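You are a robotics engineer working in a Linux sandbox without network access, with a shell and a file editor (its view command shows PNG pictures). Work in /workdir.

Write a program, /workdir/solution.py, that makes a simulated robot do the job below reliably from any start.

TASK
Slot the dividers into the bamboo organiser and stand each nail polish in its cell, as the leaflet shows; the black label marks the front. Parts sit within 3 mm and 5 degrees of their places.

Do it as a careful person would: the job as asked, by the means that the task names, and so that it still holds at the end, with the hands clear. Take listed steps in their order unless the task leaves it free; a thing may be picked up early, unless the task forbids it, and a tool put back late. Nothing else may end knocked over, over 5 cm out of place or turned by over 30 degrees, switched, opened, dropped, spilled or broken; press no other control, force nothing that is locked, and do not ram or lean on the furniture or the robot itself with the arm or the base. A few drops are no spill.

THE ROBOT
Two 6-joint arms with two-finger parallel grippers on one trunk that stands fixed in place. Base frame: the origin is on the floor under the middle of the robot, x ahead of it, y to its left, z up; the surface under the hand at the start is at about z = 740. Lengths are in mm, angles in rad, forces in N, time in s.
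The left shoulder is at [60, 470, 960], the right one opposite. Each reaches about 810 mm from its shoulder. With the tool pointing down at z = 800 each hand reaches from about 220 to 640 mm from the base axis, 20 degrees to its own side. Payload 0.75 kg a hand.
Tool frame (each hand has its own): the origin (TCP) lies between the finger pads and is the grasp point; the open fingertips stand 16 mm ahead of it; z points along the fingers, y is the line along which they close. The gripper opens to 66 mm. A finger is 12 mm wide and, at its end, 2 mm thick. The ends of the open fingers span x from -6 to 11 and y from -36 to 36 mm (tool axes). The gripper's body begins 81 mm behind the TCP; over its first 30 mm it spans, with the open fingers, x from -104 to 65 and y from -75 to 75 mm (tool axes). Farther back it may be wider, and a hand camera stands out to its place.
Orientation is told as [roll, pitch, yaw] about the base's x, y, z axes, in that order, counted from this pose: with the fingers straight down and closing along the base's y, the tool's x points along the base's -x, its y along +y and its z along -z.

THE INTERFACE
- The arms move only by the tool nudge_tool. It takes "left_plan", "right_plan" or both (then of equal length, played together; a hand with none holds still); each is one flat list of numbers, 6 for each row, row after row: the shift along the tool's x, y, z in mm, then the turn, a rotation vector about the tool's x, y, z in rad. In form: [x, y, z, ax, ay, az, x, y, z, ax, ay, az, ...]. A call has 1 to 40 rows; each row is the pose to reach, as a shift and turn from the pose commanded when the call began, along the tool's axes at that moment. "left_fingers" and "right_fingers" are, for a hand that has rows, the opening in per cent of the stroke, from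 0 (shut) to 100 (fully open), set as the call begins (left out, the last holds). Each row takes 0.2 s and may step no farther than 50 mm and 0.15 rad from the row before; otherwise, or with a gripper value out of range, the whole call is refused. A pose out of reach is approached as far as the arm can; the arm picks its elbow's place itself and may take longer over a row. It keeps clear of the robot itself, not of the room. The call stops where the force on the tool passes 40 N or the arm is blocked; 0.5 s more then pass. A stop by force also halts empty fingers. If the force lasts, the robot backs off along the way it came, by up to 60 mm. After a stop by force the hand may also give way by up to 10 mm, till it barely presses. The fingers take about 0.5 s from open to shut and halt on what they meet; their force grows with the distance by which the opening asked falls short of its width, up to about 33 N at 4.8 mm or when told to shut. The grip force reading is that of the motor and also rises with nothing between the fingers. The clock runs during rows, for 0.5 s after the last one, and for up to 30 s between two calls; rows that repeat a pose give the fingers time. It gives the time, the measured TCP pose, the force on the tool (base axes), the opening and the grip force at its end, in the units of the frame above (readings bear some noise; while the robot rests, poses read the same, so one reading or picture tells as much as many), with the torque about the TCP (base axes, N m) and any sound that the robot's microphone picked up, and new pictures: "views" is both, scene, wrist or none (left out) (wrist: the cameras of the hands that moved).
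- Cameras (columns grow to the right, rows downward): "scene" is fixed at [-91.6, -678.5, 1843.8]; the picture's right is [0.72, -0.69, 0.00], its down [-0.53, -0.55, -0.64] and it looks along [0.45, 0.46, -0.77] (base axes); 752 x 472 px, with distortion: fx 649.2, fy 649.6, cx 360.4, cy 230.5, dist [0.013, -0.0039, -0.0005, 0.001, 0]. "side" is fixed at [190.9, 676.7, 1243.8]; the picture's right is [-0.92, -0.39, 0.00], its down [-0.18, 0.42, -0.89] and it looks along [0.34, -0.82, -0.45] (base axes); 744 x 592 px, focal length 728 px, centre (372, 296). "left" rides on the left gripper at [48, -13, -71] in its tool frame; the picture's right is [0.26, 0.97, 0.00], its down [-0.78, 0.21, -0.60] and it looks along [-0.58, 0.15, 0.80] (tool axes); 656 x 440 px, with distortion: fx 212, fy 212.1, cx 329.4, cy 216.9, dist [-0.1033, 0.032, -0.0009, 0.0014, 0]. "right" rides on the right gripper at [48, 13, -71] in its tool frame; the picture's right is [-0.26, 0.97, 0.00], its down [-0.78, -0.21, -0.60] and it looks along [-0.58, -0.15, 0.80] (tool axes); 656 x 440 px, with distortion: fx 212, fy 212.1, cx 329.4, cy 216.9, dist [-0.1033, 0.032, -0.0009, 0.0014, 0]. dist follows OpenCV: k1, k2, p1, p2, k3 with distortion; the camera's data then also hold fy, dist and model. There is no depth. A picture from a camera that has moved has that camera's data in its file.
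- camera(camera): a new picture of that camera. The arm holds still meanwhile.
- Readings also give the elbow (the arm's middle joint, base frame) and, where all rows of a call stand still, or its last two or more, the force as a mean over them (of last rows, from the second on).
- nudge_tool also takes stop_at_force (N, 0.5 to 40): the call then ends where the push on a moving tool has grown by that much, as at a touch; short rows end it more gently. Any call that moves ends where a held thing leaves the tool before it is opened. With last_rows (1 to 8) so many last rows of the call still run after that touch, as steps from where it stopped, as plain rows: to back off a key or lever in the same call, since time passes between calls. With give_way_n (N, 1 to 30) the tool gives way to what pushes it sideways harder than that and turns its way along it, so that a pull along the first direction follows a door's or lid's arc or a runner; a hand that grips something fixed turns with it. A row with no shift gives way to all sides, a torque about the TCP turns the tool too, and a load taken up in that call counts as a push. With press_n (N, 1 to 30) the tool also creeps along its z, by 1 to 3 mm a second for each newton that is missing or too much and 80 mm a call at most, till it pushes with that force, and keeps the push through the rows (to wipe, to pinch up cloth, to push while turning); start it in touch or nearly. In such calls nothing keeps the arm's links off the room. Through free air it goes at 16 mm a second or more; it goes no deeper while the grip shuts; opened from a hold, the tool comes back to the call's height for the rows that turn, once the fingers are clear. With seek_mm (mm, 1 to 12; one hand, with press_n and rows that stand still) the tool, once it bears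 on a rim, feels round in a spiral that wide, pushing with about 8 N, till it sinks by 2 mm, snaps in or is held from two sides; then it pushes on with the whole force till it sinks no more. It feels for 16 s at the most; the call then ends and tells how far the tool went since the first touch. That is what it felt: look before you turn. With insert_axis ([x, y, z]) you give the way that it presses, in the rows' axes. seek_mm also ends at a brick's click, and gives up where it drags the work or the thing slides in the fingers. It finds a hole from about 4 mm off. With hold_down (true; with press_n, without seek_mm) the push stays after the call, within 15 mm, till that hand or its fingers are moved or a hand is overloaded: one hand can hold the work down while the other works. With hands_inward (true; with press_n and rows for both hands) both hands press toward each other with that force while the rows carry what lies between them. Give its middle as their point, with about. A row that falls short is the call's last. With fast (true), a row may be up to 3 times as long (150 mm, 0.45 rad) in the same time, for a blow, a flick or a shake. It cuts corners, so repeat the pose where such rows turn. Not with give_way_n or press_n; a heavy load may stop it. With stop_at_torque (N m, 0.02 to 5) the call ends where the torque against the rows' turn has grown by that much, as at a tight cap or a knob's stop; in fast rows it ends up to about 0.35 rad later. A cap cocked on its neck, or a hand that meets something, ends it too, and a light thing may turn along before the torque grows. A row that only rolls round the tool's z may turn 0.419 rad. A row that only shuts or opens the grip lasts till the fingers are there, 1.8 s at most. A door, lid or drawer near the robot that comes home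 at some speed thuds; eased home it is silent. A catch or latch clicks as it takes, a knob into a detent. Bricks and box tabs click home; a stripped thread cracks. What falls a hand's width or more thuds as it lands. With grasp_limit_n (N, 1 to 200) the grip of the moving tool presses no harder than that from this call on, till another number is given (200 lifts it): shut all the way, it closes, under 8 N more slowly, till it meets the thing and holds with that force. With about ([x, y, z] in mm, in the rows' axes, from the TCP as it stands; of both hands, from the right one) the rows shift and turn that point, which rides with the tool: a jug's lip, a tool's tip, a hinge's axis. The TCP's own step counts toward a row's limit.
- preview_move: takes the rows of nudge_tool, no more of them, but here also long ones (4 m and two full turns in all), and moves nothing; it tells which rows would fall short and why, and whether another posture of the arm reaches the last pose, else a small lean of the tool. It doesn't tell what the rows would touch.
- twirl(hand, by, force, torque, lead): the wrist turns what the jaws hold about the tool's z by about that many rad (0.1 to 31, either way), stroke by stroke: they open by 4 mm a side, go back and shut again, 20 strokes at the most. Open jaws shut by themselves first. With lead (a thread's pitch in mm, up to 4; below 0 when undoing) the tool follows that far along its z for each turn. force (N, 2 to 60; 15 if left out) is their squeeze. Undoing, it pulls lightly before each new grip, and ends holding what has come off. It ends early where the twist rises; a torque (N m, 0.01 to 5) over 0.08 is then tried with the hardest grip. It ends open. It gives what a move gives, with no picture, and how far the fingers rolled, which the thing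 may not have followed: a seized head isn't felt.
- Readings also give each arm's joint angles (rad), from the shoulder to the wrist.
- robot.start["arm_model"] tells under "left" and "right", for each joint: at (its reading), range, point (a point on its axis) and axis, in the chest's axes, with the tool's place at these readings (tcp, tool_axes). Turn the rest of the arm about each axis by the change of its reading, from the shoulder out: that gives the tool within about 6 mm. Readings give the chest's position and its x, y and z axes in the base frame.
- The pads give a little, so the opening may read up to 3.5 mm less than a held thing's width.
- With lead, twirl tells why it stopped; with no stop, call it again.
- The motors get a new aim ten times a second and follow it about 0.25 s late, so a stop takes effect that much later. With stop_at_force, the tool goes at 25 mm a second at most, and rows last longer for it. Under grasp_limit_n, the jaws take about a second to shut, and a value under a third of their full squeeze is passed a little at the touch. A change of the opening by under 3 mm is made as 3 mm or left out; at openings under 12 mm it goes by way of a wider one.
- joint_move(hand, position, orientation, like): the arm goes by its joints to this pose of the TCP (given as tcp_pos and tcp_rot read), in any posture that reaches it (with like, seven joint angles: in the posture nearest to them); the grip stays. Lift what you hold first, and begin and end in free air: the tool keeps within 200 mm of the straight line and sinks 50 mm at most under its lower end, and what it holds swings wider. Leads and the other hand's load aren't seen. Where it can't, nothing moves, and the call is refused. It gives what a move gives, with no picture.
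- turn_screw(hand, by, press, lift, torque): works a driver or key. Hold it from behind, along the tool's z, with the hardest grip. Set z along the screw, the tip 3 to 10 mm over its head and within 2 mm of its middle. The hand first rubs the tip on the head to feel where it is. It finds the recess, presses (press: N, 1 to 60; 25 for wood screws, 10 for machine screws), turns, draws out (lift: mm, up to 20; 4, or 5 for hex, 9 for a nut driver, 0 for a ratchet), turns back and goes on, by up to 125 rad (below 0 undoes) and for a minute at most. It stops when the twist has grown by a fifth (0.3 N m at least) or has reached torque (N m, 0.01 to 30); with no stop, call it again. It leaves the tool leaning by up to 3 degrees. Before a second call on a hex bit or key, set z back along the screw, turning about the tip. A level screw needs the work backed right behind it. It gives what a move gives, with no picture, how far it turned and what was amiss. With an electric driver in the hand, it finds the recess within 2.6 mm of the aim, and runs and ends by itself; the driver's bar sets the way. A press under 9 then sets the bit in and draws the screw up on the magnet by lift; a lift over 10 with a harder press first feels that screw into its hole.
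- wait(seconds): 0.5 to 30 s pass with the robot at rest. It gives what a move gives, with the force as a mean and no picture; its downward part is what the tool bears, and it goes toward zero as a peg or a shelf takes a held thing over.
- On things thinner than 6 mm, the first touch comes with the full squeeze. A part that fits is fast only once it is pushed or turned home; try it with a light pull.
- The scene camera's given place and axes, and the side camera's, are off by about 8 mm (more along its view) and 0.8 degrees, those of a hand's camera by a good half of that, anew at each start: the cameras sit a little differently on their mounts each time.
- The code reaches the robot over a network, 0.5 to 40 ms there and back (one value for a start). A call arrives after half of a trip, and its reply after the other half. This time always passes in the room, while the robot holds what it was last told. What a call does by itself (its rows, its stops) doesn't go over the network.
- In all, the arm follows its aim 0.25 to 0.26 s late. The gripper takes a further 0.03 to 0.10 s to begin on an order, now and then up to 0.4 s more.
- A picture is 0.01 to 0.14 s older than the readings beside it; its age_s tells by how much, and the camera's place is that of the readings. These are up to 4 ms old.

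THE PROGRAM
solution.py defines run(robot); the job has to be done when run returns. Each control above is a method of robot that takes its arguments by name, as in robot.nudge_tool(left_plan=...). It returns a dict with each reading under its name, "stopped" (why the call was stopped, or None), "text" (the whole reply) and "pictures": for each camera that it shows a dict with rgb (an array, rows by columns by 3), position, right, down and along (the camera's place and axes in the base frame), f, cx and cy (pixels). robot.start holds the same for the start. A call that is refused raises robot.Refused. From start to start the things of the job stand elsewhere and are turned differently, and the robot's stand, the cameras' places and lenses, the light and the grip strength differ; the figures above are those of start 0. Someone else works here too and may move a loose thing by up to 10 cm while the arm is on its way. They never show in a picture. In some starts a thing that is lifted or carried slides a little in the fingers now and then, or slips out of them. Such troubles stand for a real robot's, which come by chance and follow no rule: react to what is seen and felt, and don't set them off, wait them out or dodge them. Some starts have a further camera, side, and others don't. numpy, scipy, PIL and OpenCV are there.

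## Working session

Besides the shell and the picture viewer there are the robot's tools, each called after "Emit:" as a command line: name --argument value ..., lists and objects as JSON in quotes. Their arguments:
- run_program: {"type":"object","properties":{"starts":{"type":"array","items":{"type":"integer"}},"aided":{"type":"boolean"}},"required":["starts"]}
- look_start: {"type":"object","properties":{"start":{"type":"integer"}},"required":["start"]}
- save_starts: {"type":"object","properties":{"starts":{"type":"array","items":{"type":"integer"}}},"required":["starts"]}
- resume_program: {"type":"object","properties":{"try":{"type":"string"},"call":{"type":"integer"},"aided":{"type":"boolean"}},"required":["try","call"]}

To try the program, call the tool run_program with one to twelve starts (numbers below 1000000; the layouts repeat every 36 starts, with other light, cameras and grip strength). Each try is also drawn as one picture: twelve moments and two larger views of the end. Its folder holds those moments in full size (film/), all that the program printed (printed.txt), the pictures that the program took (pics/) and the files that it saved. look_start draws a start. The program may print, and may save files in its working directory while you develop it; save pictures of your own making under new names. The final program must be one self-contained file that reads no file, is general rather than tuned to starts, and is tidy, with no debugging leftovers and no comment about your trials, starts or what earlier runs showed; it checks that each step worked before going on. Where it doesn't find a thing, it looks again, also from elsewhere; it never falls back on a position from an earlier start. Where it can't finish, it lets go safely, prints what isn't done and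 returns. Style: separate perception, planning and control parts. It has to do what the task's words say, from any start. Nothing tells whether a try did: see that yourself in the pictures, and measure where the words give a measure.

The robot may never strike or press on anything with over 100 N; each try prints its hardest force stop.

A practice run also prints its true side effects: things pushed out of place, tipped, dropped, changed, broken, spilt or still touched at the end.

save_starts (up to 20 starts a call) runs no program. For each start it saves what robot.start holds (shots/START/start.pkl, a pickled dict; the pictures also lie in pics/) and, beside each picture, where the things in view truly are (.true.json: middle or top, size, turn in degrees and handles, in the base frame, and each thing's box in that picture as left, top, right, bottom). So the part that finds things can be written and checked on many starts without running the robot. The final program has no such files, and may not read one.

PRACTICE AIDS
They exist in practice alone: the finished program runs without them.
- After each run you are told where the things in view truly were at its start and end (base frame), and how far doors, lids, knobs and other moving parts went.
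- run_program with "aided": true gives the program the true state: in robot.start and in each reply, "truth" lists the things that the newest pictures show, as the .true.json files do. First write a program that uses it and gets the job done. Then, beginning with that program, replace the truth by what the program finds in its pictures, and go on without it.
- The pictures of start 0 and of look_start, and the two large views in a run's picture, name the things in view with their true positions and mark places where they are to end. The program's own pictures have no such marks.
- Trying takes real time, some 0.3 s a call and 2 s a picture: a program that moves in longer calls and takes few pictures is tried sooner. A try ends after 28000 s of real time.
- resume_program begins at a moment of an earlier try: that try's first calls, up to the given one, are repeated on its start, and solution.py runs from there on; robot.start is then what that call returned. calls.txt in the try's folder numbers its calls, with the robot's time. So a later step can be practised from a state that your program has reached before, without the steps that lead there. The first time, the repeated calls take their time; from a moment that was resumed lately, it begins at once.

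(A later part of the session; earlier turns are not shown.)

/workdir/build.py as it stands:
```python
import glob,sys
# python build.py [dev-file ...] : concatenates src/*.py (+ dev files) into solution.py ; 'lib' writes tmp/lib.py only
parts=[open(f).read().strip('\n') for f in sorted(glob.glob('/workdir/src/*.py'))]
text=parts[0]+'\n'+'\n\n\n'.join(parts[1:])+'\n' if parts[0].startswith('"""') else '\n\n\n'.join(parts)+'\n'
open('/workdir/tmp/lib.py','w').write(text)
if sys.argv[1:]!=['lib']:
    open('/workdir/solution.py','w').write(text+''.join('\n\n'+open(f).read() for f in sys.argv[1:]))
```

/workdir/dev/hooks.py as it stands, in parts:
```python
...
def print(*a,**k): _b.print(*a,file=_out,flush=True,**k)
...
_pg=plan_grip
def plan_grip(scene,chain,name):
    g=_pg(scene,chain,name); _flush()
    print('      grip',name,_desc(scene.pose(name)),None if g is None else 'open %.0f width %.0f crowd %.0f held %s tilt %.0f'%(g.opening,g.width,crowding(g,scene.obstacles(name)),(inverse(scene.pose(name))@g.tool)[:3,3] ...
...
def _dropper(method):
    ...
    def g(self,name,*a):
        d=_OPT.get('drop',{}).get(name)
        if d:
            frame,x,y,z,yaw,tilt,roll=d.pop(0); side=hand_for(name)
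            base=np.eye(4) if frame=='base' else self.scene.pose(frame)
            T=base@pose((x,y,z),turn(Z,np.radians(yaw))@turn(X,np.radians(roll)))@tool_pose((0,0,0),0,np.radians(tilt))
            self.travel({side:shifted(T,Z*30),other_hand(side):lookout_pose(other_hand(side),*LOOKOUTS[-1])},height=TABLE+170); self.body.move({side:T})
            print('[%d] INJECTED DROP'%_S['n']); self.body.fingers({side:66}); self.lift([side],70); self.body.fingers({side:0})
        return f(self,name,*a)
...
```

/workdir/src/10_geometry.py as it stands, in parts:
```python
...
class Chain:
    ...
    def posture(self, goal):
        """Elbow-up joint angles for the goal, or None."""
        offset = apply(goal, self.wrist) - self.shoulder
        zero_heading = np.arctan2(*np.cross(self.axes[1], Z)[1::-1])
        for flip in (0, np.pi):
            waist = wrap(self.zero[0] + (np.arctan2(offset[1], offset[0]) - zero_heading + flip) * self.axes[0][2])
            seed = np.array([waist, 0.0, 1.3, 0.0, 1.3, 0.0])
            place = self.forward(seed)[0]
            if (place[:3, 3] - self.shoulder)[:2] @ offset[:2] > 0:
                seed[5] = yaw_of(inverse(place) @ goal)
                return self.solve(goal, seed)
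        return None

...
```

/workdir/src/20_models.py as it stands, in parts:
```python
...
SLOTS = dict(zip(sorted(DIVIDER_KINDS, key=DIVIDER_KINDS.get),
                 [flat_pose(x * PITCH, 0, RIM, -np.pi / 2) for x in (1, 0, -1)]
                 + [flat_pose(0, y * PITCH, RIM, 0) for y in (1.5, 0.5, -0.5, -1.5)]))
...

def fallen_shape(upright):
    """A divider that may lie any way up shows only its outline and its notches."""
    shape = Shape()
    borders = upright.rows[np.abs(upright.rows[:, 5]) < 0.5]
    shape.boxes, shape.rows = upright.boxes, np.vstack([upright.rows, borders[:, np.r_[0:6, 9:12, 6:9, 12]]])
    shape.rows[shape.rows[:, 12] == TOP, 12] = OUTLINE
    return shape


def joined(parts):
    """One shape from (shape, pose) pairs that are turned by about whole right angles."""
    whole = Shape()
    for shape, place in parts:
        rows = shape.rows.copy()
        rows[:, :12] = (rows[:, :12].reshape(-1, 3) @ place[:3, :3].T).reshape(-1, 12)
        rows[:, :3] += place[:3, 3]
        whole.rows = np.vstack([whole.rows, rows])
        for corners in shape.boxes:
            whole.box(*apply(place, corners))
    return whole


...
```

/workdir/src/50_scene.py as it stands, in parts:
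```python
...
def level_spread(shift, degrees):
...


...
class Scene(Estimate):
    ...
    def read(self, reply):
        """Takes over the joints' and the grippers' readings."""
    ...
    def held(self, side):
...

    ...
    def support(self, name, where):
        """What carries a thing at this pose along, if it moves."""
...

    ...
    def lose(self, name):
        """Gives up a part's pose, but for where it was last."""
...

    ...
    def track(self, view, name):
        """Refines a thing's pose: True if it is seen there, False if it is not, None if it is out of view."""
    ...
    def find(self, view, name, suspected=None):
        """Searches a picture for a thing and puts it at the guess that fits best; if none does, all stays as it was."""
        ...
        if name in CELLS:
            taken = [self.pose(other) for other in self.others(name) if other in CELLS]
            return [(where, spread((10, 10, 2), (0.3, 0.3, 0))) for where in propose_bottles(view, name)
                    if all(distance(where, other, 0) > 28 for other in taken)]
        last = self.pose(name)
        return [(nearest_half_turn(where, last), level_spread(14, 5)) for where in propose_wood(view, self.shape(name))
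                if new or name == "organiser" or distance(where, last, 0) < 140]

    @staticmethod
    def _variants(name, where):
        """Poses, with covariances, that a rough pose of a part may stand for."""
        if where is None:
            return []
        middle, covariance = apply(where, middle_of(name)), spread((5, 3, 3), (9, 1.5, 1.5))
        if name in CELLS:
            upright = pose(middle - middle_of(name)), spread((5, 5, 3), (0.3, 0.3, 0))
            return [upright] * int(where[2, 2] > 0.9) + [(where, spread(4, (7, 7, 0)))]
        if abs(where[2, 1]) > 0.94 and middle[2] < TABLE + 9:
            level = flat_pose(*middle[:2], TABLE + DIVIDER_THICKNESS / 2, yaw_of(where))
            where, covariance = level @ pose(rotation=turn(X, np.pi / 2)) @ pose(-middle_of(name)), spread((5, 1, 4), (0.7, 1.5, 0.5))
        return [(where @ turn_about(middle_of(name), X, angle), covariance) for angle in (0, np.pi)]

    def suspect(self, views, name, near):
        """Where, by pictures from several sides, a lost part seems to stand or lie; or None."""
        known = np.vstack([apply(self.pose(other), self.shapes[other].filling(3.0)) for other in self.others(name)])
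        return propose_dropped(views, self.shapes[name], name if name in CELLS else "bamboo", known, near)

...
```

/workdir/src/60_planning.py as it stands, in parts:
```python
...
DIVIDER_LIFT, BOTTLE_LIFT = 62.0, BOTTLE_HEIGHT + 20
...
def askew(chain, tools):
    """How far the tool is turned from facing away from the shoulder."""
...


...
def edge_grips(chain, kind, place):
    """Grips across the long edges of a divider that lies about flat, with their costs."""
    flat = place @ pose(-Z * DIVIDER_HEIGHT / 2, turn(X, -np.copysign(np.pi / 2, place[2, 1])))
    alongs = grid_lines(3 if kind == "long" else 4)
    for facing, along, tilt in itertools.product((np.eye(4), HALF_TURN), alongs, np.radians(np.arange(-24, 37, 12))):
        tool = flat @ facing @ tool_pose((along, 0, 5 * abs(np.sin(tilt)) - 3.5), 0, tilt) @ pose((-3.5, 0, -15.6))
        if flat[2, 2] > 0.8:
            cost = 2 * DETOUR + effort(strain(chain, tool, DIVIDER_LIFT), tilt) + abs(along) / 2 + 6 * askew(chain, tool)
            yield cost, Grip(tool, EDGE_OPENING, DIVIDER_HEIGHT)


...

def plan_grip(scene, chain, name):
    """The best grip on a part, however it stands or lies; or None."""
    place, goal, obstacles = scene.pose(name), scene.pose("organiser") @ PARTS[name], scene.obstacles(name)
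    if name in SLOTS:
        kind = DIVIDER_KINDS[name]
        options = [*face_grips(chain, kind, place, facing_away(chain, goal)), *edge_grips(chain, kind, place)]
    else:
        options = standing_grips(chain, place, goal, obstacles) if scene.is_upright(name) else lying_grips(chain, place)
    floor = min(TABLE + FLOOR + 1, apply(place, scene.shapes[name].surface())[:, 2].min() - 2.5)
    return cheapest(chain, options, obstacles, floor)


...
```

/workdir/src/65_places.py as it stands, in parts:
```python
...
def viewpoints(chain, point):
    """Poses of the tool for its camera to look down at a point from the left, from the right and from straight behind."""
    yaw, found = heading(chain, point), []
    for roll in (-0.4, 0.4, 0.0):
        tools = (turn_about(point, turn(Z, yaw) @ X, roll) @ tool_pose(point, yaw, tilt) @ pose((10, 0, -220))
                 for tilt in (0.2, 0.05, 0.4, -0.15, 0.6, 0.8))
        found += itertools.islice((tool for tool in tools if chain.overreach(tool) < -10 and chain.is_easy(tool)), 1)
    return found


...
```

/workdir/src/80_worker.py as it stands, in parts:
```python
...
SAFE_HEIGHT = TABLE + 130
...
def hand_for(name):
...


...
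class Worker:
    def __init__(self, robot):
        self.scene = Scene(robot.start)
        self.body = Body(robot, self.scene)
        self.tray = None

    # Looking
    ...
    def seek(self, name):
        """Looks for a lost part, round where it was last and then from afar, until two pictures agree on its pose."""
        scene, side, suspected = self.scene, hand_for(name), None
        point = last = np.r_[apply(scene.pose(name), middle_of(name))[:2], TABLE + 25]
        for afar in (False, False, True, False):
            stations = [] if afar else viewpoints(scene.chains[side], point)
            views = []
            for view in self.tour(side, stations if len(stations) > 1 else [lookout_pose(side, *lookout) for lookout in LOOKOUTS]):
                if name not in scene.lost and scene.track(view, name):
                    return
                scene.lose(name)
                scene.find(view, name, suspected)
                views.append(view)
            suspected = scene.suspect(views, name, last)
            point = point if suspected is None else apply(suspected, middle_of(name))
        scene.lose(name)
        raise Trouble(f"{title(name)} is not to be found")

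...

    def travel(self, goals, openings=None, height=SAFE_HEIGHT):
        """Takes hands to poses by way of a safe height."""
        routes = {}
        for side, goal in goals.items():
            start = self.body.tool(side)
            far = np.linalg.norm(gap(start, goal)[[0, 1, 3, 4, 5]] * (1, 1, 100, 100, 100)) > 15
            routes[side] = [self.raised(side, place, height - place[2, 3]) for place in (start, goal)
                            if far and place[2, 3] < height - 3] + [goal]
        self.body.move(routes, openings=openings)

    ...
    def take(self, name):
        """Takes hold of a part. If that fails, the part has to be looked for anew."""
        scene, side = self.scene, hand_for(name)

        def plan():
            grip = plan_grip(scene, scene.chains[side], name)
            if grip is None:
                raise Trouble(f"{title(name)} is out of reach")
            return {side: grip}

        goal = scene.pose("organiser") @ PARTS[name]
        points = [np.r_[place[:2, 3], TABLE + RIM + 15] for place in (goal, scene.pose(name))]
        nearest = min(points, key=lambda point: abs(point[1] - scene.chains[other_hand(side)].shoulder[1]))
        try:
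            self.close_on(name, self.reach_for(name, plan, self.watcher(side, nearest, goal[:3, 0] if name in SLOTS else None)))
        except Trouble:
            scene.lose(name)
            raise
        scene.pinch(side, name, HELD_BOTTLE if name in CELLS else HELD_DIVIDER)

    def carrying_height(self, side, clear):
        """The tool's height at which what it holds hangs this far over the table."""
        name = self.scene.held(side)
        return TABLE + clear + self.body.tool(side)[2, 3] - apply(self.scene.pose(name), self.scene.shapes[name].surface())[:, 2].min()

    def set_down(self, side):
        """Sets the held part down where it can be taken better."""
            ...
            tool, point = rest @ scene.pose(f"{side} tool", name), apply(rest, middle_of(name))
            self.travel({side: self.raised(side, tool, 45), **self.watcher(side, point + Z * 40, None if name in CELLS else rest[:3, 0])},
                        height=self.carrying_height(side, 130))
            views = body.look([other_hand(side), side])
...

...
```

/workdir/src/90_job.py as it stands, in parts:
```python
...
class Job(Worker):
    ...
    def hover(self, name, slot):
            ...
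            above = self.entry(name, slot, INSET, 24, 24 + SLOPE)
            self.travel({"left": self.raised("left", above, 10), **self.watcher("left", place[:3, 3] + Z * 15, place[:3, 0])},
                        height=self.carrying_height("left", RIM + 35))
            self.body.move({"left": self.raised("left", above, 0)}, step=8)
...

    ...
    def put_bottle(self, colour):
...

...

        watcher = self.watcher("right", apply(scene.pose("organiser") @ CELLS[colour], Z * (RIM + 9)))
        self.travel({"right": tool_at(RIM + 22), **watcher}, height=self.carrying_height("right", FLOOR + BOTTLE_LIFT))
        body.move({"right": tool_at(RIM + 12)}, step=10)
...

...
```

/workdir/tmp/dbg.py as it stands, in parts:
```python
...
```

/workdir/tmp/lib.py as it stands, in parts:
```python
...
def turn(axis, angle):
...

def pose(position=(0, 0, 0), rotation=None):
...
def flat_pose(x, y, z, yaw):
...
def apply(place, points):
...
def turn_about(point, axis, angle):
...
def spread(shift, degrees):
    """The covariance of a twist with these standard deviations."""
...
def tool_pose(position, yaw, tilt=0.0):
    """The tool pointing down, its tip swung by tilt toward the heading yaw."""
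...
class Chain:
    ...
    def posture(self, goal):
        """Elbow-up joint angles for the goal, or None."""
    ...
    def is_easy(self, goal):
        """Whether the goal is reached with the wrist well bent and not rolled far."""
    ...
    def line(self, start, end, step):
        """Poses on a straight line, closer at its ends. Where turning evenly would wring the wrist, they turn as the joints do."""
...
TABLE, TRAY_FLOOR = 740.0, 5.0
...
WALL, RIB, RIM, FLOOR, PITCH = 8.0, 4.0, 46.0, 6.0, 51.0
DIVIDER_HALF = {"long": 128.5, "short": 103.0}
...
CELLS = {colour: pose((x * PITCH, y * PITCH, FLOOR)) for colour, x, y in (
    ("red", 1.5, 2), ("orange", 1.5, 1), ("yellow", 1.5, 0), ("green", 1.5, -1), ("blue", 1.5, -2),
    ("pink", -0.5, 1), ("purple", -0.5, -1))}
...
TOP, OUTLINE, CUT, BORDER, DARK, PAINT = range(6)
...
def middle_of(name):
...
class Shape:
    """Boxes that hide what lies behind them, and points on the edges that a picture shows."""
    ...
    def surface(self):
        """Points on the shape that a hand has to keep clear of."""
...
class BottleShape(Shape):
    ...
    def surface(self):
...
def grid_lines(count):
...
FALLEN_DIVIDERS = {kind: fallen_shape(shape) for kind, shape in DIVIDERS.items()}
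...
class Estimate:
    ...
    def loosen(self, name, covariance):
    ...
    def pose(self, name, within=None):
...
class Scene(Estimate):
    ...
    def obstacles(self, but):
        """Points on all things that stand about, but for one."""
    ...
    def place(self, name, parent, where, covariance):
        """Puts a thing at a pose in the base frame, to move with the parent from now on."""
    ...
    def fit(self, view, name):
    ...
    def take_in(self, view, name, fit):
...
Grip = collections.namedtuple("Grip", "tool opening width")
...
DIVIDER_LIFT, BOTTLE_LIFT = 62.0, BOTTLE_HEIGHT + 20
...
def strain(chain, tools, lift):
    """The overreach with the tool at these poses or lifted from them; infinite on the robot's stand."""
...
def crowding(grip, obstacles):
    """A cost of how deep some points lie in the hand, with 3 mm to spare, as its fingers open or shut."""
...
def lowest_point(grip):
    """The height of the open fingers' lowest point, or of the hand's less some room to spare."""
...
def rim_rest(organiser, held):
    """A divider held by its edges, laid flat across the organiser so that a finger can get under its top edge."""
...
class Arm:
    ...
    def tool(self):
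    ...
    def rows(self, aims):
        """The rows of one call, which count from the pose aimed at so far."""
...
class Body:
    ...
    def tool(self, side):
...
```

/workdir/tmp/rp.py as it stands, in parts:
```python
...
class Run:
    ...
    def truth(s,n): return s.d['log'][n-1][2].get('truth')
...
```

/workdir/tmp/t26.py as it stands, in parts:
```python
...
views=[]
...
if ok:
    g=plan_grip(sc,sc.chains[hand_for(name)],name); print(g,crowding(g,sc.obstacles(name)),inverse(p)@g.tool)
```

View /workdir/tmp/a.png

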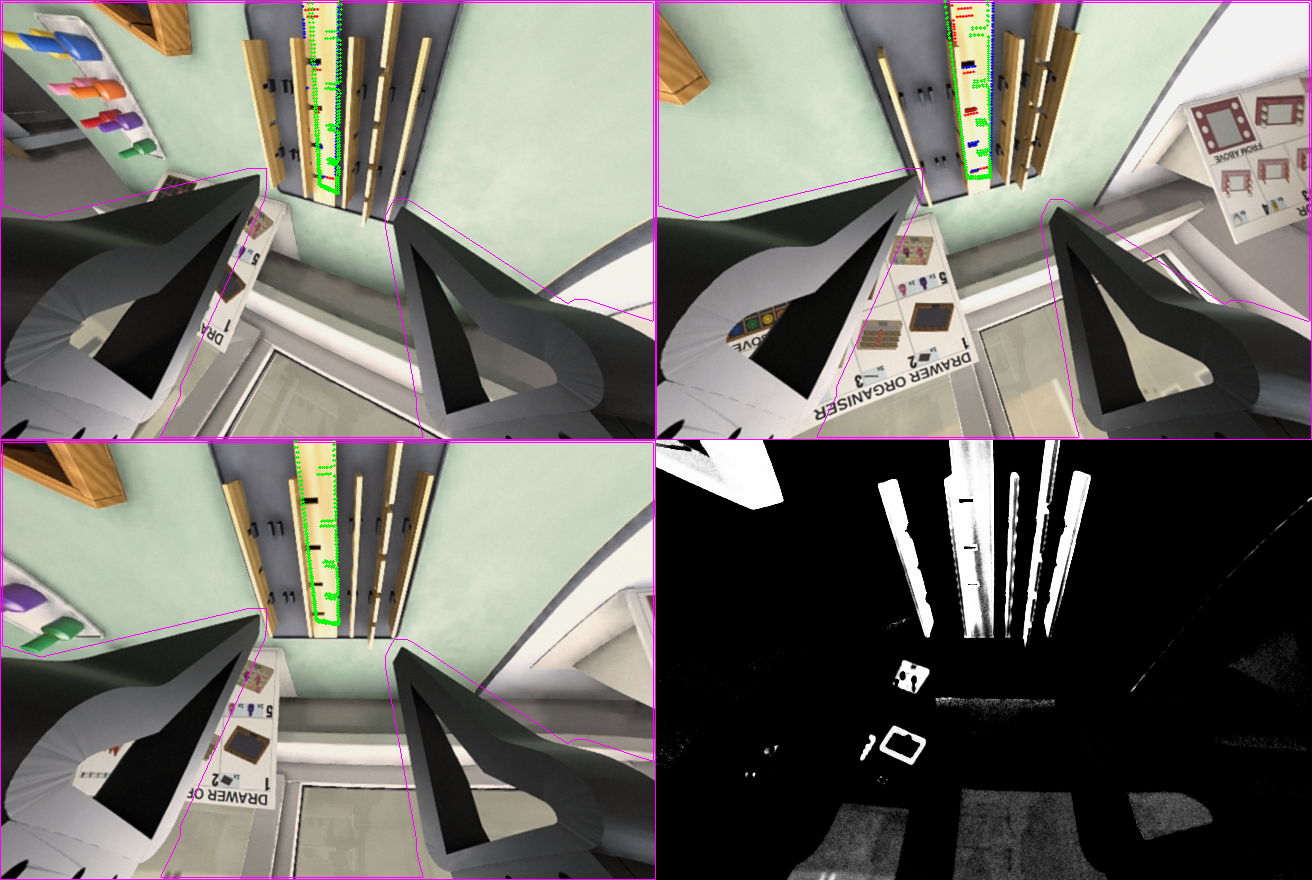

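```bash
cd /workdir && python - <<'EOF'
def sub(p,old,new,count=1):
    s=open(p).read(); assert s.count(old)>=1,(p,old); assert count!=1 or s.count(old)==1,(p,old,s.count(old)); open(p,'w').write(s.replace(old,new))
# scene
sub('src/50_scene.py','''    @staticmethod
    def _variants(name, where):''','''    def _variants(self, name, where):''')
sub('src/50_scene.py','spread((5, 3, 3), (9, 1.5, 1.5))','spread((7, 3, 3), (9, 1.5, 1.5))')
sub('src/50_scene.py','if abs(where[2, 1]) > 0.94 and middle[2] < TABLE + 9:','if abs(where[2, 1]) > 0.94 and middle[2] < TABLE + 9 and self.support(name, where) == "table":')
sub('src/50_scene.py','spread((5, 1, 4), (0.7, 1.5, 0.5))','spread((7, 1, 4), (0.7, 1.5, 0.5))')
# places
sub('src/65_places.py','@ pose((10, 0, -220))','@ pose((55, 0, -220))')
# planning
sub('src/60_planning.py','''    alongs = grid_lines(3 if kind == "long" else 4)
''','''    alongs = np.r_[grid_lines(3 if kind == "long" else 4), np.multiply((-1, 1), DIVIDER_HALF[kind] - 7)]
''')
sub('src/60_planning.py','+ abs(along) / 2 + 6 * askew(chain, tool)','+ abs(along) / 6 + 6 * askew(chain, tool)')
sub('src/60_planning.py','''def plan_grip(scene, chain, name):
    """The best grip on a part, however it stands or lies; or None."""''','''def plan_grip(scene, chain, name, failed):
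    """The best grip on a part, however it stands or lies, shunning the tool poses that have failed; or None."""''')
sub('src/60_planning.py','''    floor = min(TABLE + FLOOR + 1,''','''    options = [(cost + 25 * sum(np.linalg.norm(grip.tool[:3, 3] - tool[:3, 3]) < 20 for tool in failed), grip) for cost, grip in options]
    floor = min(TABLE + FLOOR + 1,''')
# worker
sub('src/80_worker.py','''        self.tray = None
''','''        self.tray, self.failed_grips = None, []
''')
sub('src/80_worker.py','''        """Looks for a lost part, round where it was last and then from afar, until two pictures agree on its pose."""
        scene, side, suspected = self.scene, hand_for(name), None
''','''        """Looks for a lost part, round where it was last and then from afar, until three pictures agree on its pose."""
        scene, side, suspected, sightings = self.scene, hand_for(name), None, 0
        for holder in ("organiser", "rack"):
            scene.loosen(holder, level_spread(4, 1))
''')
sub('src/80_worker.py','''                if name not in scene.lost and scene.track(view, name):
                    return
                scene.lose(name)
                scene.find(view, name, suspected)
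                views.append(view)
''','''                seen = sightings > 0 and scene.track(view, name)
                if seen is False:
                    scene.lose(name)
                    sightings, seen = 0, scene.find(view, name, suspected)
                sightings += bool(seen)
                if sightings == 3:
                    return
                views.append(view)
''')
sub('src/80_worker.py','''    def travel(self, goals, openings=None, height=SAFE_HEIGHT):
        """Takes hands to poses by way of a safe height."""
        routes = {}
        for side, goal in goals.items():
            start = self.body.tool(side)
''','''    def safe_height(self, side, goal, clear):
        """The tool's height at which what it holds stays this far over the table as it turns on its way to a goal."""
        scene, name = self.scene, self.scene.held(side)
        if not name:
            return SAFE_HEIGHT
        points = apply(scene.pose(name, f"{side} tool"), scene.shapes[name].surface())
        return TABLE + clear - min((points @ tool[2, :3]).min() for tool in scene.chains[side].line(self.body.tool(side), goal, 60))

    def travel(self, goals, openings=None, clear=FLOOR + BOTTLE_LIFT):
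        """Takes hands to poses by way of a safe height."""
        routes = {}
        for side, goal in goals.items():
            start, height = self.body.tool(side), self.safe_height(side, goal, clear)
''')
s=open('src/80_worker.py').read()
i=s.index('    def carrying_height'); j=s.index('    def set_down')
s=s[:i]+s[j:]
s=s.replace('''None if name in CELLS else rest[:3, 0])},
                        height=self.carrying_height(side, 130))''','''None if name in CELLS else rest[:3, 0])})''')
s=s.replace('plan_grip(scene, scene.chains[side], name)','plan_grip(scene, scene.chains[side], name, self.failed_grips)')
s=s.replace('''        except Trouble:
            scene.lose(name)
            raise
        scene.pinch''','''        except Trouble:
            scene.lose(name)
            self.failed_grips += [self.body.tool(side)] * self.body.shut[side]
            raise
        scene.pinch''')
open('src/80_worker.py','w').write(s)
sub('src/90_job.py','''place[:3, 0])},
                        height=self.carrying_height("left", RIM + 35))''','''place[:3, 0])},
                        clear=RIM + 35)''')
sub('src/90_job.py',''', **watcher}, height=self.carrying_height("right", FLOOR + BOTTLE_LIFT))''',''', **watcher})''')
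sub('dev/hooks.py','''def plan_grip(scene,chain,name):
    g=_pg(scene,chain,name)''','''def plan_grip(scene,chain,name,failed):
    g=_pg(scene,chain,name,failed)''')
sub('dev/hooks.py',',height=TABLE+170)',',clear=120)')
sub('tmp/t26.py',"sc.chains[hand_for(name)],name)","sc.chains[hand_for(name)],name,[])")
EOF
grep -n "carrying_height\|plan_grip" src/* tmp/fake.py tmp/plans.py; python build.py lib; cd tmp; python t26.py 025_start51 "divider 4" 158 160 162
```

```text
src/60_planning.py:174:def plan_grip(scene, chain, name, failed):
src/80_worker.py:184:            grip = plan_grip(scene, scene.chains[side], name, self.failed_grips)
tmp/plans.py:10:        side=hand_for(name); g=plan_grip(sc,ch[side],name); out+=' '+show(name,sc,g)
0.6275231838226318
[[ -1.    -0.03  -0.02 602.88]
 [ -0.02  -0.14   0.99 326.66]
 [ -0.03   0.99   0.14 750.2 ]
 [  0.     0.     0.     1.  ]] [603.3  306.88 747.32]
[('long divider', [607.0, 302.0, 760.0], 90, 0.0)]
158 True [606.08 305.41 758.41] [ 0.01 -0.99 -0.16] rack 0.8757396449704142 169
160 True [607.23 306.9  754.5 ] [ 0.   -1.   -0.09] rack 0.9908256880733946 109
162 True [605.37 305.38 758.94] [ 0.01 -0.99 -0.14] rack 0.9875 160
Grip(tool=array([[ -1.  ,  -0.01,   0.01, 487.25],
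       [ -0.01,   0.99,   0.14, 302.61],
       [ -0.01,   0.14,  -0.99, 769.52],
       [  0.  ,   0.  ,   0.  ,   1.  ]]), opening=56.0, width=40.0) 0.0 [[  1.    0.   -0.  118. ]
 [ -0.    0.    1.  -12.1]
 [ -0.   -1.   -0.  -20. ]
 [  0.    0.    0.    1. ]]
```

```bash
cd /workdir/tmp && cat > t28.py <<'EOF'
from rp import *
cur=FALLEN_DIVIDERS['long']
def variant(kind,keep_sil):
    s=Shape(); s.boxes=cur.boxes; rows=cur.rows.copy()
    big=np.abs(rows[:,7])>0.5
    rows[big&(rows[:,12]==OUTLINE),12]=kind
    s.rows=rows if keep_sil else rows[big]; return s
V={'cur':cur,'top':variant(TOP,False),'cut':variant(CUT,False),'top+':variant(TOP,True),'cut+':variant(CUT,True)}
cases=[('024_start51','divider 2',[44,46,48,50,52,54,60,62,64],1),('025_start51','divider 4',[154,156,158,160,162,164,166],-1),('025_start51','divider 2',[50,52,54,56,70,72],1),('023_start66','divider 4',[61,65],1)]
for run,name,ns,sg in cases:
    r=Run(run); res={k:[] for k in V}
    for n in ns:
        t=[t for t in r.truth(n) if t['tilt']>30][0]
        for k,s in V.items():
            FALLEN_DIVIDERS['long']=s
            sc,v=r.scene(n); sc.lose(name); sc.track(v,'organiser'); sc.track(v,'rack')
            w=flat_pose(*t['centre'],np.radians(t['yaw']))@pose(rotation=turn(X,-sg*np.radians(t['tilt'])))@pose(-middle_of(name))
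            sc.place(name,'table',w,spread((7,3,3),(9,1.5,1.5))); f=sc.fit(v,name); sc.take_in(v,name,f); p=sc.pose(name)
            res[k].append([f.share,np.degrees(np.arccos(p[2,2]))-t['tilt'],*(apply(p,middle_of(name))-t['centre'])])
    for k in V: a=np.array(res[k]); print(run,name,'%5s'%k,'share',a[:,0].round(2),'roll',a[:,1].round(),'dz',a[:,4].round())
EOF
python t28.py
```

```text
024_start51 divider 2   cur share [1.   0.92 0.78 0.77 0.98 0.74 1.   0.99 1.  ] roll [ -7.  -2. -10.  -3.  -3. -10.  -1.  -4.  -8.] dz [-2. -2.  3. -1. -3.  4.  2. -1. -3.]
024_start51 divider 2   top share [1.   0.98 0.99 0.97 0.99 1.   0.99 0.99 0.99] roll [-0. -2. -2.  1. -2. -1.  0.  1. -3.] dz [-1. -2. -1. -1. -2. -1.  1.  0. -1.]
024_start51 divider 2   cut share [1.   0.98 0.99 0.97 1.   1.   1.   0.87 1.  ] roll [-0. -2. -2.  1. -2. -1.  0.  2. -3.] dz [-1. -2. -1. -1. -2. -1.  1.  2. -1.]
024_start51 divider 2  top+ share [0.97 0.96 0.99 0.97 0.97 0.86 0.99 1.   1.  ] roll [-0. -2. -1.  1. -1. -1.  0.  1. -2.] dz [-1. -2. -1. -0. -2. -1.  2.  0. -2.]
024_start51 divider 2  cut+ share [0.97 0.97 0.99 0.98 0.96 0.86 0.99 1.   0.99] roll [-0. -2. -1.  1. -1. -1.  0.  1. -2.] dz [-1. -2. -1. -0. -2. -1.  2.  0. -2.]
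025_start51 divider 4   cur share [1.   0.96 0.99 1.   0.99 0.91 0.94] roll [ 7. -3. -2. -3. -0.  2. -1.] dz [-0. -2. -1. -2.  0. -1. -2.]
025_start51 divider 4   top share [1.   0.97 1.   1.   1.   0.9  0.95] roll [-0.  0. -2. -0. -0.  4.  0.] dz [-1. -1. -1. -0. -1. -1. -1.]
025_start51 divider 4   cut share [1.   0.97 1.   1.   1.   0.91 0.95] roll [-0.  0. -2. -0. -1.  4.  0.] dz [-1. -1. -1. -0. -1. -1. -1.]
025_start51 divider 4  top+ share [0.72 0.87 0.99 1.   1.   0.71 0.95] roll [-1.  1. -2. -0. -2.  0.  1.] dz [-2. -1. -1. -1. -2. -1. -2.]
025_start51 divider 4  cut+ share [0.72 0.87 0.99 1.   1.   0.9  0.92] roll [-1.  1. -2.  0. -0.  4.  1.] dz [-2. -1. -1. -1. -1. -1. -2.]
025_start51 divider 2   cur share [0.89 0.93 0.82 1.   0.96 0.95] roll [-5. -2. -0.  1. -0. -0.] dz [-1. -2. -1. -0. -0. -0.]
025_start51 divider 2   top share [0.99 0.99 0.94 0.99 0.92 0.9 ] roll [ 1. -2. -0.  2.  5.  4.] dz [-1. -2. -1.  0.  1.  1.]
025_start51 divider 2   cut share [0.99 0.99 0.95 0.99 0.93 0.9 ] roll [ 1. -2. -0.  2.  5.  4.] dz [-1. -2. -1.  0.  1.  1.]
025_start51 divider 2  top+ share [0.99 0.93 0.95 0.99 0.99 0.97] roll [ 1. -2. -0.  2.  1.  1.] dz [-1. -2. -1.  0. -0. -1.]
025_start51 divider 2  cut+ share [0.99 0.93 0.95 0.99 1.   0.99] roll [ 1. -2. -0.  2.  1.  1.] dz [-0. -2. -1.  0. -0. -1.]
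023_start66 divider 4   cur share [0.93 0.98] roll [0. 0.] dz [1. 1.]
023_start66 divider 4   top share [0.94 0.95] roll [0. 1.] dz [1. 1.]
023_start66 divider 4   cut share [0.85 0.98] roll [14.  1.] dz [8. 1.]
023_start66 divider 4  top+ share [0.9  0.95] roll [-0.  0.] dz [1. 1.]
023_start66 divider 4  cut+ share [0.81 0.96] roll [14.  1.] dz [8. 1.]
```

```bash
cd /workdir && python - <<'EOF'
p='src/20_models.py'; s=open(p).read()
i=s.index('def fallen_shape'); j=s.index('def joined')
s=s[:i]+'''def fallen_shape(upright):
    """Of a divider that lies or leans, the outline of its lit face is what shows."""
    shape = Shape()
    rows = np.vstack([upright.rows, upright.rows[upright.rows[:, 12] == TOP][:, np.r_[0:6, 9:12, 6:9, 12]]])
    shape.boxes, shape.rows = upright.boxes, rows[np.abs(rows[:, 7]) > 0.5]
    shape.rows[shape.rows[:, 12] == OUTLINE, 12] = TOP
    return shape


'''+s[j:]
open(p,'w').write(s)
p='src/50_scene.py'; s=open(p).read()
i=s.index('    def _variants'); j=s.index('    def suspect')
s=s[:i]+'''    @staticmethod
    def _variants(name, where):
        """Poses, with covariances, that a rough pose of a part may stand for."""
        if where is None:
            return []
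        if name in SLOTS:
            return [(where @ turn_about(middle_of(name), X, angle), spread((7, 3, 3), (9, 1.5, 1.5))) for angle in (0, np.pi)]
        upright = pose(apply(where, middle_of(name)) - middle_of(name)), spread((5, 5, 3), (0.3, 0.3, 0))
        return [upright] * int(where[2, 2] > 0.9) + [(where, spread(4, (7, 7, 0)))]

'''+s[j:]
open(p,'w').write(s)
EOF
python build.py lib; cd tmp; python t26.py 025_start51 "divider 4" 158 160 162 | grep -v "^ *\[ " ; python t26.py 024_start51 "divider 2" 44 46 48 | grep -v "^ *\[ "; cd ..; cat > dev/opts.json <<'EOF'
{"only":["divider 2","divider 4","divider 6"],"seek":9,"drop":{"divider 2":[["base",330,300,810,20,10,-25]],"divider 4":[["rack",0,10,100,0,10,20]],"divider 6":[["organiser",0,0,110,-50,10,10]]}}
EOF
python build.py dev/hooks.py
```

```text
0.570082426071167
[[ -1.    -0.03  -0.02 602.88]
[('long divider', [607.0, 302.0, 760.0], 90, 0.0)]
158 True [605.86 305.68 757.92] [ 0.01 -1.   -0.04] rack 1.0 169
160 True [607.73 306.7  754.68] [ 0.   -0.98 -0.19] rack 0.91 100
162 True [605.34 305.62 757.91] [ 0.01 -1.   -0.02] rack 1.0 160
Grip(tool=array([[ -1.  ,  -0.01,   0.  , 487.33],
0.5706186294555664
[[  0.92   0.05  -0.38 304.14]
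[('long divider', [319.0, 326.0, 742.0], 90, 22.0)]
44 True [316.99 329.45 741.04] [-0.38  0.92  0.  ] table 1.0 176
46 True [317.66 330.2  740.23] [-0.38  0.92  0.01] table 0.975609756097561 164
48 True [317.15 329.6  740.77] [-0.38  0.92  0.03] table 0.9821428571428571 168
Grip(tool=array([[ -0.92,  -0.38,  -0.01, 320.46],
```

Emit:
run_program --starts '[51]' --aided true

```text
start 51: the program ran to its end; ended at 485 s after 228 calls; force stops 0; side effects: none; picture: runs/026_start51/film.png
truly, at the start (base frame, mm): long divider middle [611.0, 375.0, 765.0], turned 0.0 degrees; long divider middle [611.0, 309.0, 765.0], turned 0.0 degrees; long divider middle [611.0, 243.0, 765.0], turned 0.0 degrees; short divider middle [612.0, 408.0, 765.0], turned 0.0 degrees; short divider middle [611.0, 342.0, 765.0], turned 0.0 degrees; short divider middle [611.0, 276.0, 765.0], turned 0.0 degrees; short divider middle [611.0, 210.0, 765.0], turned 0.0 degrees; nail polish bottle middle [642.0, -287.0, 784.0], turned -90.0 degrees; nail polish bottle middle [578.0, -213.0, 784.0], turned -90.0 degrees; nail polish bottle middle [514.0, -287.0, 784.0], turned -90.0 degrees; nail polish bottle middle [706.0, -213.0, 784.0], turned -90.0 degrees; nail polish bottle middle [514.0, -213.0, 784.0], turned -90.0 degrees; nail polish bottle middle [578.0, -287.0, 784.0], turned -90.0 degrees; nail polish bottle middle [642.0, -213.0, 784.0], turned -90.0 degrees; divider tray middle [611.0, 309.0, 749.0], turned -90.0 degrees; bamboo organiser middle [590.0, 10.0, 763.0], turned -90.0 degrees
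truly, at the end (base frame, mm): long divider middle [611.0, 375.0, 765.0], turned 0.0 degrees; long divider middle [611.0, 309.0, 765.0], turned 0.0 degrees; long divider middle [354.0, 293.0, 742.0], turned -74.0 degrees; short divider middle [611.0, 408.0, 765.0], turned 0.0 degrees; short divider middle [611.0, 342.0, 765.0], turned 0.0 degrees; short divider middle [611.0, 276.0, 765.0], turned 0.0 degrees; short divider middle [611.0, 210.0, 765.0], turned 0.0 degrees; nail polish bottle middle [642.0, -287.0, 784.0], turned -90.0 degrees; nail polish bottle middle [578.0, -213.0, 784.0], turned -90.0 degrees; nail polish bottle middle [514.0, -287.0, 784.0], turned -90.0 degrees; nail polish bottle middle [706.0, -213.0, 784.0], turned -90.0 degrees; nail polish bottle middle [514.0, -213.0, 784.0], turned -90.0 degrees; nail polish bottle middle [578.0, -287.0, 784.0], turned -90.0 degrees; nail polish bottle middle [642.0, -213.0, 784.0], turned -90.0 degrees; divider tray middle [611.0, 309.0, 749.0], turned -90.0 degrees; white tray middle [610.0, -250.0, 745.0], turned -90.0 degrees
[35] INJECTED DROP
[38] TROUBLE long divider 2 slipped out of the fingers
[66] TROUBLE long divider 2 cannot be brought to its place as it is held
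[82] TROUBLE long divider 2 cannot be brought to its place as it is held
[98] TROUBLE long divider 2 cannot be brought to its place as it is held
[114] TROUBLE long divider 2 cannot be brought to its place as it is held
[130] TROUBLE long divider 2 cannot be brought to its place as it is held
[146] TROUBLE long divider 2 cannot be brought to its place as it is held
[162] TROUBLE long divider 2 cannot be brought to its place as it is held
[178] TROUBLE long divider 2 cannot be brought to its place as it is held
[194] TROUBLE long divider 2 cannot be brought to its place as it is held
[210] TROUBLE long divider 2 cannot be brought to its place as it is held
[226] TROUBLE long divider 2 cannot be brought to its place as it is held
Stopped: long divider 2 cannot be brought to its place as it is held. Not in place: long divider 2, long divid
calls 228 looks 64 real 417 cpu 30
```

```bash
cd /workdir && sed -n 20,80p runs/026_start51/dbg.txt | cut -c1-175
```

```text
   [29] left : rack 0.93/1146 s1.0 div2 0.94/225 s0.8 
[33] t=66 hover divider 2
[35] INJECTED DROP
[38] TROUBLE long divider 2 slipped out of the fingers
[39] t=81 seek divider 2
   [41] left : orgr 0.85/203 s1.1 rack 0.80/432 s1.2 div2 0.25/99 s1.7 div2 0.00/0 s-1.0 
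   [43] left : orgr 0.80/95 s0.6 rack 0.86/222 s0.5 div2 0.12/52 s0.2 div2 0.00/0 s-1.0 
   [45] left : orgr 0.94/254 s0.6 rack 0.83/253 s0.6 div2 0.11/88 s0.5 div2 0.00/0 s-1.0 
      suspect [343. 251. 741.] z-axis [ 0.34 -0.94 -0.04] x-axis [-0.94 -0.34 -0.  ]
   [47] left : orgr 0.85/198 s0.4 rack 0.82/366 s0.3 div2 0.18/111 s2.3 div2 0.00/0 s-1.0 div2 0.99/155 s0.9 div2 0.80/156 s1.0 
   [49] left : orgr 0.76/98 s0.8 rack 0.81/186 s0.2 div2 0.76/147 s0.7 | div2 true-est [ 0.5 -0.6 -1.1] tilt 90
   [51] left : orgr 0.95/242 s0.2 rack 0.84/188 s0.2 div2 0.94/156 s0.3 | div2 true-est [ 0.4 -0.7 -1.1] tilt 90
      is_in_grooves along -239.4 side [   9.9 -213.4] up [-42.9 -43.1] F [1.8, -2.1, -7.8]
[51] t=101 take divider 2
      grip divider 2 [347. 250. 741.] z-axis [ 0.34 -0.94  0.  ] x-axis [-0.94 -0.34 -0.  ] open 56 width 40 crowd 0 held [ -4. -12. -20.] tilt 107
   [53] left : div2 1.00/247 s1.0 
   [55] left : div2 0.91/266 s0.7 
[59] t=118 hover divider 2
[59] t=118 set_down left
      rest [331. 300. 743.] z-axis [-0.97 -0.25 -0.  ] x-axis [-0.25  0.97 -0.  ]
   [61] right: orgr 0.71/177 s1.2 
   [62] left : orgr 0.90/137 s0.6 
   [61] right: rack 0.72/440 s2.8 
   [62] left : rack 0.90/330 s1.4 
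   [61] right: div2 0.80/102 s0.9 | div2 true-est [ 0.7  0.8 -1.7] tilt 90
   [62] left : div2 0.86/246 s2.1 | div2 true-est [-0.   0.1 -0.3] tilt 90
[66] TROUBLE long divider 2 cannot be brought to its place as it is held
      is_in_grooves along -320.8 side [-122.6  -17.1] up [-42.2 -41.6] F [0.0, 0.7, -8.4]
[67] t=137 take divider 2
      grip divider 2 [331. 300. 743.] z-axis [-0.97 -0.25 -0.  ] x-axis [-0.25  0.97 -0.  ] open 56 width 40 crowd 0 held [ -4. -12. -20.] tilt -0
   [69] left : div2 0.99/242 s0.3 
   [71] left : div2 0.95/263 s0.6 
[75] t=153 hover divider 2
[75] t=153 set_down left
      rest [331. 300. 743.] z-axis [-0.97 -0.25 -0.  ] x-axis [-0.25  0.97 -0.  ]
   [77] right: orgr 0.78/183 s1.1 
   [78] left : orgr 0.90/135 s0.6 
   [77] right: rack 0.72/429 s1.6 
   [78] left : rack 0.91/347 s1.0 
   [77] right: div2 0.85/103 s1.2 | div2 true-est [ 0.4  1.1 -1.6] tilt 91
   [78] left : div2 0.90/247 s1.7 | div2 true-est [-0.1 -0.  -0.2] tilt 91
[82] TROUBLE long divider 2 cannot be brought to its place as it is held
      is_in_grooves along -320.7 side [-122.6  -17.2] up [-42.4 -42.3] F [-0.5, 0.4, -8.4]
[83] t=171 take divider 2
      grip divider 2 [331. 300. 743.] z-axis [-0.97 -0.25 -0.  ] x-axis [-0.25  0.97 -0.  ] open 56 width 40 crowd 0 held [ -4. -12. -20.] tilt -0
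   [85] left : div2 0.97/247 s0.6 
   [87] left : div2 0.95/263 s0.6 
[91] t=187 hover divider 2
[91] t=187 set_down left
      rest [331. 300. 743.] z-axis [-0.97 -0.25 -0.  ] x-axis [-0.25  0.97 -0.  ]
   [93] right: orgr 0.84/175 s0.8 
   [94] left : orgr 0.92/143 s0.6 
   [93] right: rack 0.76/428 s1.2 
   [94] left : rack 0.90/299 s1.3 
   [93] right: div2 0.81/104 s0.7 | div2 true-est [ 0.1 -0.3 -1. ] tilt 90
   [94] left : div2 0.89/246 s1.9 | div2 true-est [-0.5 -0.  -0.3] tilt 90
[98] TROUBLE long divider 2 cannot be brought to its place as it is held
      is_in_grooves along -320.7 side [-122.5  -17.3] up [-42.4 -42. ] F [0.3, 0.0, -9.1]
[99] t=205 take divider 2
      grip divider 2 [331. 300. 743.] z-axis [-0.97 -0.25 -0.  ] x-axis [-0.25  0.97 -0.  ] open 56 width 40 crowd 0 held [ -4. -12. -20.] tilt -0
   [101] left : div2 0.97/246 s0.3 
```

```bash
cd /workdir/tmp && cat > t29.py <<'EOF'
from rp import *
r=Run('026_start51'); sc,v=r.scene(62); ch=sc.chains['left']; name='divider 2'
held=sc.pose('left tool',name); print(held); print(sc.pose('organiser'))
rest=rim_rest(sc.pose('organiser'),held); T=rest@held; print(T)
print('strain',strain(ch,T,DIVIDER_LIFT),'askew',askew(ch,T),'easy',ch.is_easy(T),ch.posture(T),'crowd',crowding(Grip(T,55,39),sc.obstacles(name)),lowest_point(Grip(T,55,39)))
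print(ch.low,ch.high)
EOF
python t29.py
```

```text
[[  1.    -0.     0.    -3.11]
 [ -0.     0.     1.   -13.35]
 [ -0.    -1.     0.   -19.99]
 [  0.     0.     0.     1.  ]]
[[  0.99   0.17   0.   331.97]
 [ -0.17   0.99   0.   -21.27]
 [ -0.    -0.     1.   738.28]
 [  0.     0.     0.     1.  ]]
[[  0.99  -0.17   0.   341.94]
 [ -0.17  -0.99   0.    55.2 ]
 [  0.    -0.    -1.   800.07]
 [  0.     0.     0.     1.  ]]
strain -87.34306271467881 askew 2.338664328162692 easy False None crowd 0.0 784.4642899592444
[-3.05 -1.82  0.03 -3.05 -1.83 -3.05] [3.05 1.22 3.11 3.05 2.2  3.05]
```

```bash
cd /workdir/tmp && cat >> t29.py <<'EOF'
for yaw in range(-180,180,20):
    G=tool_pose(T[:3,3],np.radians(yaw)); print(yaw,ch.posture(G))
EOF
python t29.py | tail -18
```

```text
-180 None
-160 None
-140 [ 0.97  0.71  1.38 -0.    1.05 -1.47]
-120 [ 0.97  0.71  1.38 -0.    1.05 -1.12]
-100 [ 0.97  0.71  1.38 -0.    1.05 -0.77]
-80 [ 0.97  0.71  1.38 -0.    1.05 -0.42]
-60 [ 0.97  0.71  1.38 -0.    1.05 -0.07]
-40 [0.97 0.71 1.38 0.   1.05 0.27]
-20 [0.97 0.71 1.38 0.   1.05 0.62]
0 [0.97 0.71 1.38 0.   1.05 0.97]
20 [0.97 0.71 1.38 0.   1.05 1.32]
40 None
60 None
80 None
100 None
120 None
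140 None
160 None
```

```bash
cd /workdir/tmp && cat plans.py | head -40; sed -i 's/plan_grip(sc,ch\[side\],name)/plan_grip(sc,ch[side],name,[])/' plans.py; python plans.py 0 5 3 11 30 1 13 15 2 > plans_before.txt; sed -i 's/seed\[5\] = yaw_of(inverse(place) @ goal)/seed[5] = yaw_of(inverse(goal) @ place)/' ../src/10_geometry.py; cd ..; python build.py lib; cd tmp; python t29.py | tail -20; python plans.py 0 5 3 11 30 1 13 15 2 > plans_after.txt; diff plans_before.txt plans_after.txt | cut -c1-300 | head -40; head -12 plans_after.txt | cut -c1-250
```

```text
from fake import *
seen=set(); z=np.zeros((6,6))
for s in L:
    if (len(sys.argv)>1 and str(s) not in sys.argv[1:]) or (len(sys.argv)==1 and tuple(L[s][0]) in seen and L[s][0][1]>-100): continue
    seen.add(tuple(L[s][0])); job,sc=fake(s); ch=sc.chains; home=sc.pose('organiser'); out='%d %s'%(s,L[s][0]); t0=time.time()
    for name in PARTS:
        stages=['bottles'] if name in CELLS else ['long','short','bottles'][DIVIDER_KINDS[name]=='short':]
        if stage_efforts(ch,sc.pose('organiser'),stages[0]).max()>MOST_EFFORT:
            M=job.slide_map(); p=M.path(M.workplace(stages)); sc.place('organiser','table',p[-1],z); out+=' ->(%.0f,%.0f,%.0f)'%(*p[-1][:2,3],np.degrees(yaw_of(p[-1])))
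        side=hand_for(name); g=plan_grip(sc,ch[side],name); out+=' '+show(name,sc,g)
        if g is not None:
            fake_hold(sc,side,name,g)
            if name in CELLS:
                t=plan_turn(sc,ch[side],name); out+='>X' if t is None else '>%.0f'%np.degrees(yaw_of(t))
            elif not serves(DIVIDER_KINDS[name],sc.pose('left tool',name)): out+='>X'
        sc.put(name,'organiser',PARTS[name],z)
    print(out,'%.0fs'%(time.time()-t0),len(viewpoints(ch['right'],apply(home,Z*RIM))),len(viewpoints(ch['left'],apply(sc.pose('organiser'),Z*RIM))),flush=True)
print([[ch[s].is_easy(lookout_pose(s,*l)) for l in LOOKOUTS] for s in SIDES])
strain -87.34306271467881 askew 2.338664328162692 easy True [ 0.97  0.71  1.38 -0.    1.05 -2.34] crowd 0.0 784.4642899592444
[-3.05 -1.82  0.03 -3.05 -1.83 -3.05] [3.05 1.22 3.11 3.05 2.2  3.05]
-180 [ 0.97  0.71  1.38 -0.    1.05 -2.17]
-160 [ 0.97  0.71  1.38 -0.    1.05 -1.82]
-140 [ 0.97  0.71  1.38 -0.    1.05 -1.47]
-120 [ 0.97  0.71  1.38 -0.    1.05 -1.12]
-100 [ 0.97  0.71  1.38 -0.    1.05 -0.77]
-80 [ 0.97  0.71  1.38 -0.    1.05 -0.42]
-60 [ 0.97  0.71  1.38 -0.    1.05 -0.07]
-40 [0.97 0.71 1.38 0.   1.05 0.27]
-20 [0.97 0.71 1.38 0.   1.05 0.62]
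0 [0.97 0.71 1.38 0.   1.05 0.97]
20 [0.97 0.71 1.38 0.   1.05 1.32]
40 [0.97 0.71 1.38 0.   1.05 1.67]
60 [0.97 0.71 1.38 0.   1.05 2.02]
80 [0.97 0.71 1.38 0.   1.05 2.37]
100 [0.97 0.71 1.38 0.   1.05 2.72]
120 None
140 [ 0.97  0.71  1.38 -0.    1.05 -2.87]
160 [ 0.97  0.71  1.38 -0.    1.05 -2.52]
7c7
< 13 [590.0, -40.0] ->(328,-16,-10) 15/-0/d15/c5 10/-0/d15/c5 10/-0/d15/c5 15/-26/d15 10/-26/d15 10/-25/d15 20/-25/d15 25/a47>0 20/a28>0 20/a34>0 34/a8>0 20/a5>0 20/a36>0 20/a10>0 3s 3 3
---
> 13 [590.0, -40.0] ->(328,-16,-10) 15/-0/d15/c5 10/-0/d15/c5 10/-0/d15/c5 15/-26/d15 10/-26/d15 10/-25/d15 20/-25/d15 25/a47>0 20/a28>0 20/a34>0 34/a8>0 20/a5>0 20/a36>0 20/a10>0 2s 3 3
0 [540.0, -140.0] ->(328,-72,15) 20/0/d15/c10 10/-0/d15/c5 10/-0/d15/c5 ->(296,-8,0) 25/-25/d15 10/-26/d15 10/-26/d15 10/-26/d15 25/a57>0 20/a37>0 20/a45>0 20/a10>0 20/a25>0 20/a36>0 20/a19>0 3s 3 3
1 [np.float64(590.0), np.float64(-90.0)] ->(328,-16,-10) 15/-0/d15/c5 10/-0/d15/c5 10/-0/d15/c5 15/-26/d15 10/-25/d15 10/-26/d15 20/-25/d15 25/a52>0 20/a33>0 20/a40>0 30/a6>0 20/a21>0 20/a31>0 20/a15>0 3s 3 3
2 [590.0, 60.0] ->(312,-8,-5) 10/0/d15/c5 10/0/d15/c5 10/-0/d15/c5 10/-25/d15 10/-26/d15 10/-26/d15 15/-25/d15 25/a38>0 20/a19>0 20/a23>0 42/a15/c23>0 20/a6>0 20/a26>0 30/a22>0 3s 3 3
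3 [np.float64(540.0), np.float64(-40.0)] ->(328,-16,-10) 10/-0/d15/c5 10/0/d15/c5 10/-0/d15/c5 10/-26/d15 10/-26/d15 10/-25/d15 20/-25/d15 25/a46>0 20/a36>0 20/a42>0 20/a1>0 20/a23>0 20/a34>0 20/a9>0 2s 3 3
5 [540.0, -90.0] ->(328,-24,-15) 15/-0/d15/c5 10/-0/d15/c5 10/-0/d15/c5 10/-25/d15 10/-26/d15 10/-25/d15 20/-25/d15 25/a51>0 20/a31>0 20/a38>0 20/a15>0 20/a19>0 20/a40>0 20/a24>0 2s 3 3
11 [540.0, 10.0] ->(312,-8,-5) 10/-0/d15/c5 10/0/d15/c5 10/0/d15/c5 10/-26/d15 10/-26/d15 10/-26/d15 15/-25/d15 25/a41>0 20/a31>0 20/a26>0 25/a7>0 20/a8>0 20/a29>0 20/a4>0 2s 3 3
13 [590.0, -40.0] ->(328,-16,-10) 15/-0/d15/c5 10/-0/d15/c5 10/-0/d15/c5 15/-26/d15 10/-26/d15 10/-25/d15 20/-25/d15 25/a47>0 20/a28>0 20/a34>0 34/a8>0 20/a5>0 20/a36>0 20/a10>0 2s 3 3
15 [np.float64(590.0), np.float64(10.0)] ->(328,-16,-10) 10/0/d15/c5 10/0/d15/c5 10/0/d15/c5 10/-26/d15 10/-26/d15 10/-25/d15 20/-26/d15 25/a43>0 20/a24>0 20/a28>0 42/a22/c0>0 20/a0>0 20/a31>0 25/a26>0 3s 3 3
30 [540.0, 60.0] ->(312,-8,-10) 10/0/d15/c5 10/0/d15/c5 10/0/d15/c5 10/-26/d15 10/-25/d15 10/-25/d15 10/-25/d15 25/a36>0 20/a27>0 20/a30>0 30/a7>0 20/a3>0 20/a34>0 20/a0>0 2s 3 3
[[np.True_, np.True_, np.True_, np.True_, np.True_], [np.True_, np.True_, np.True_, np.True_, np.True_]]
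```

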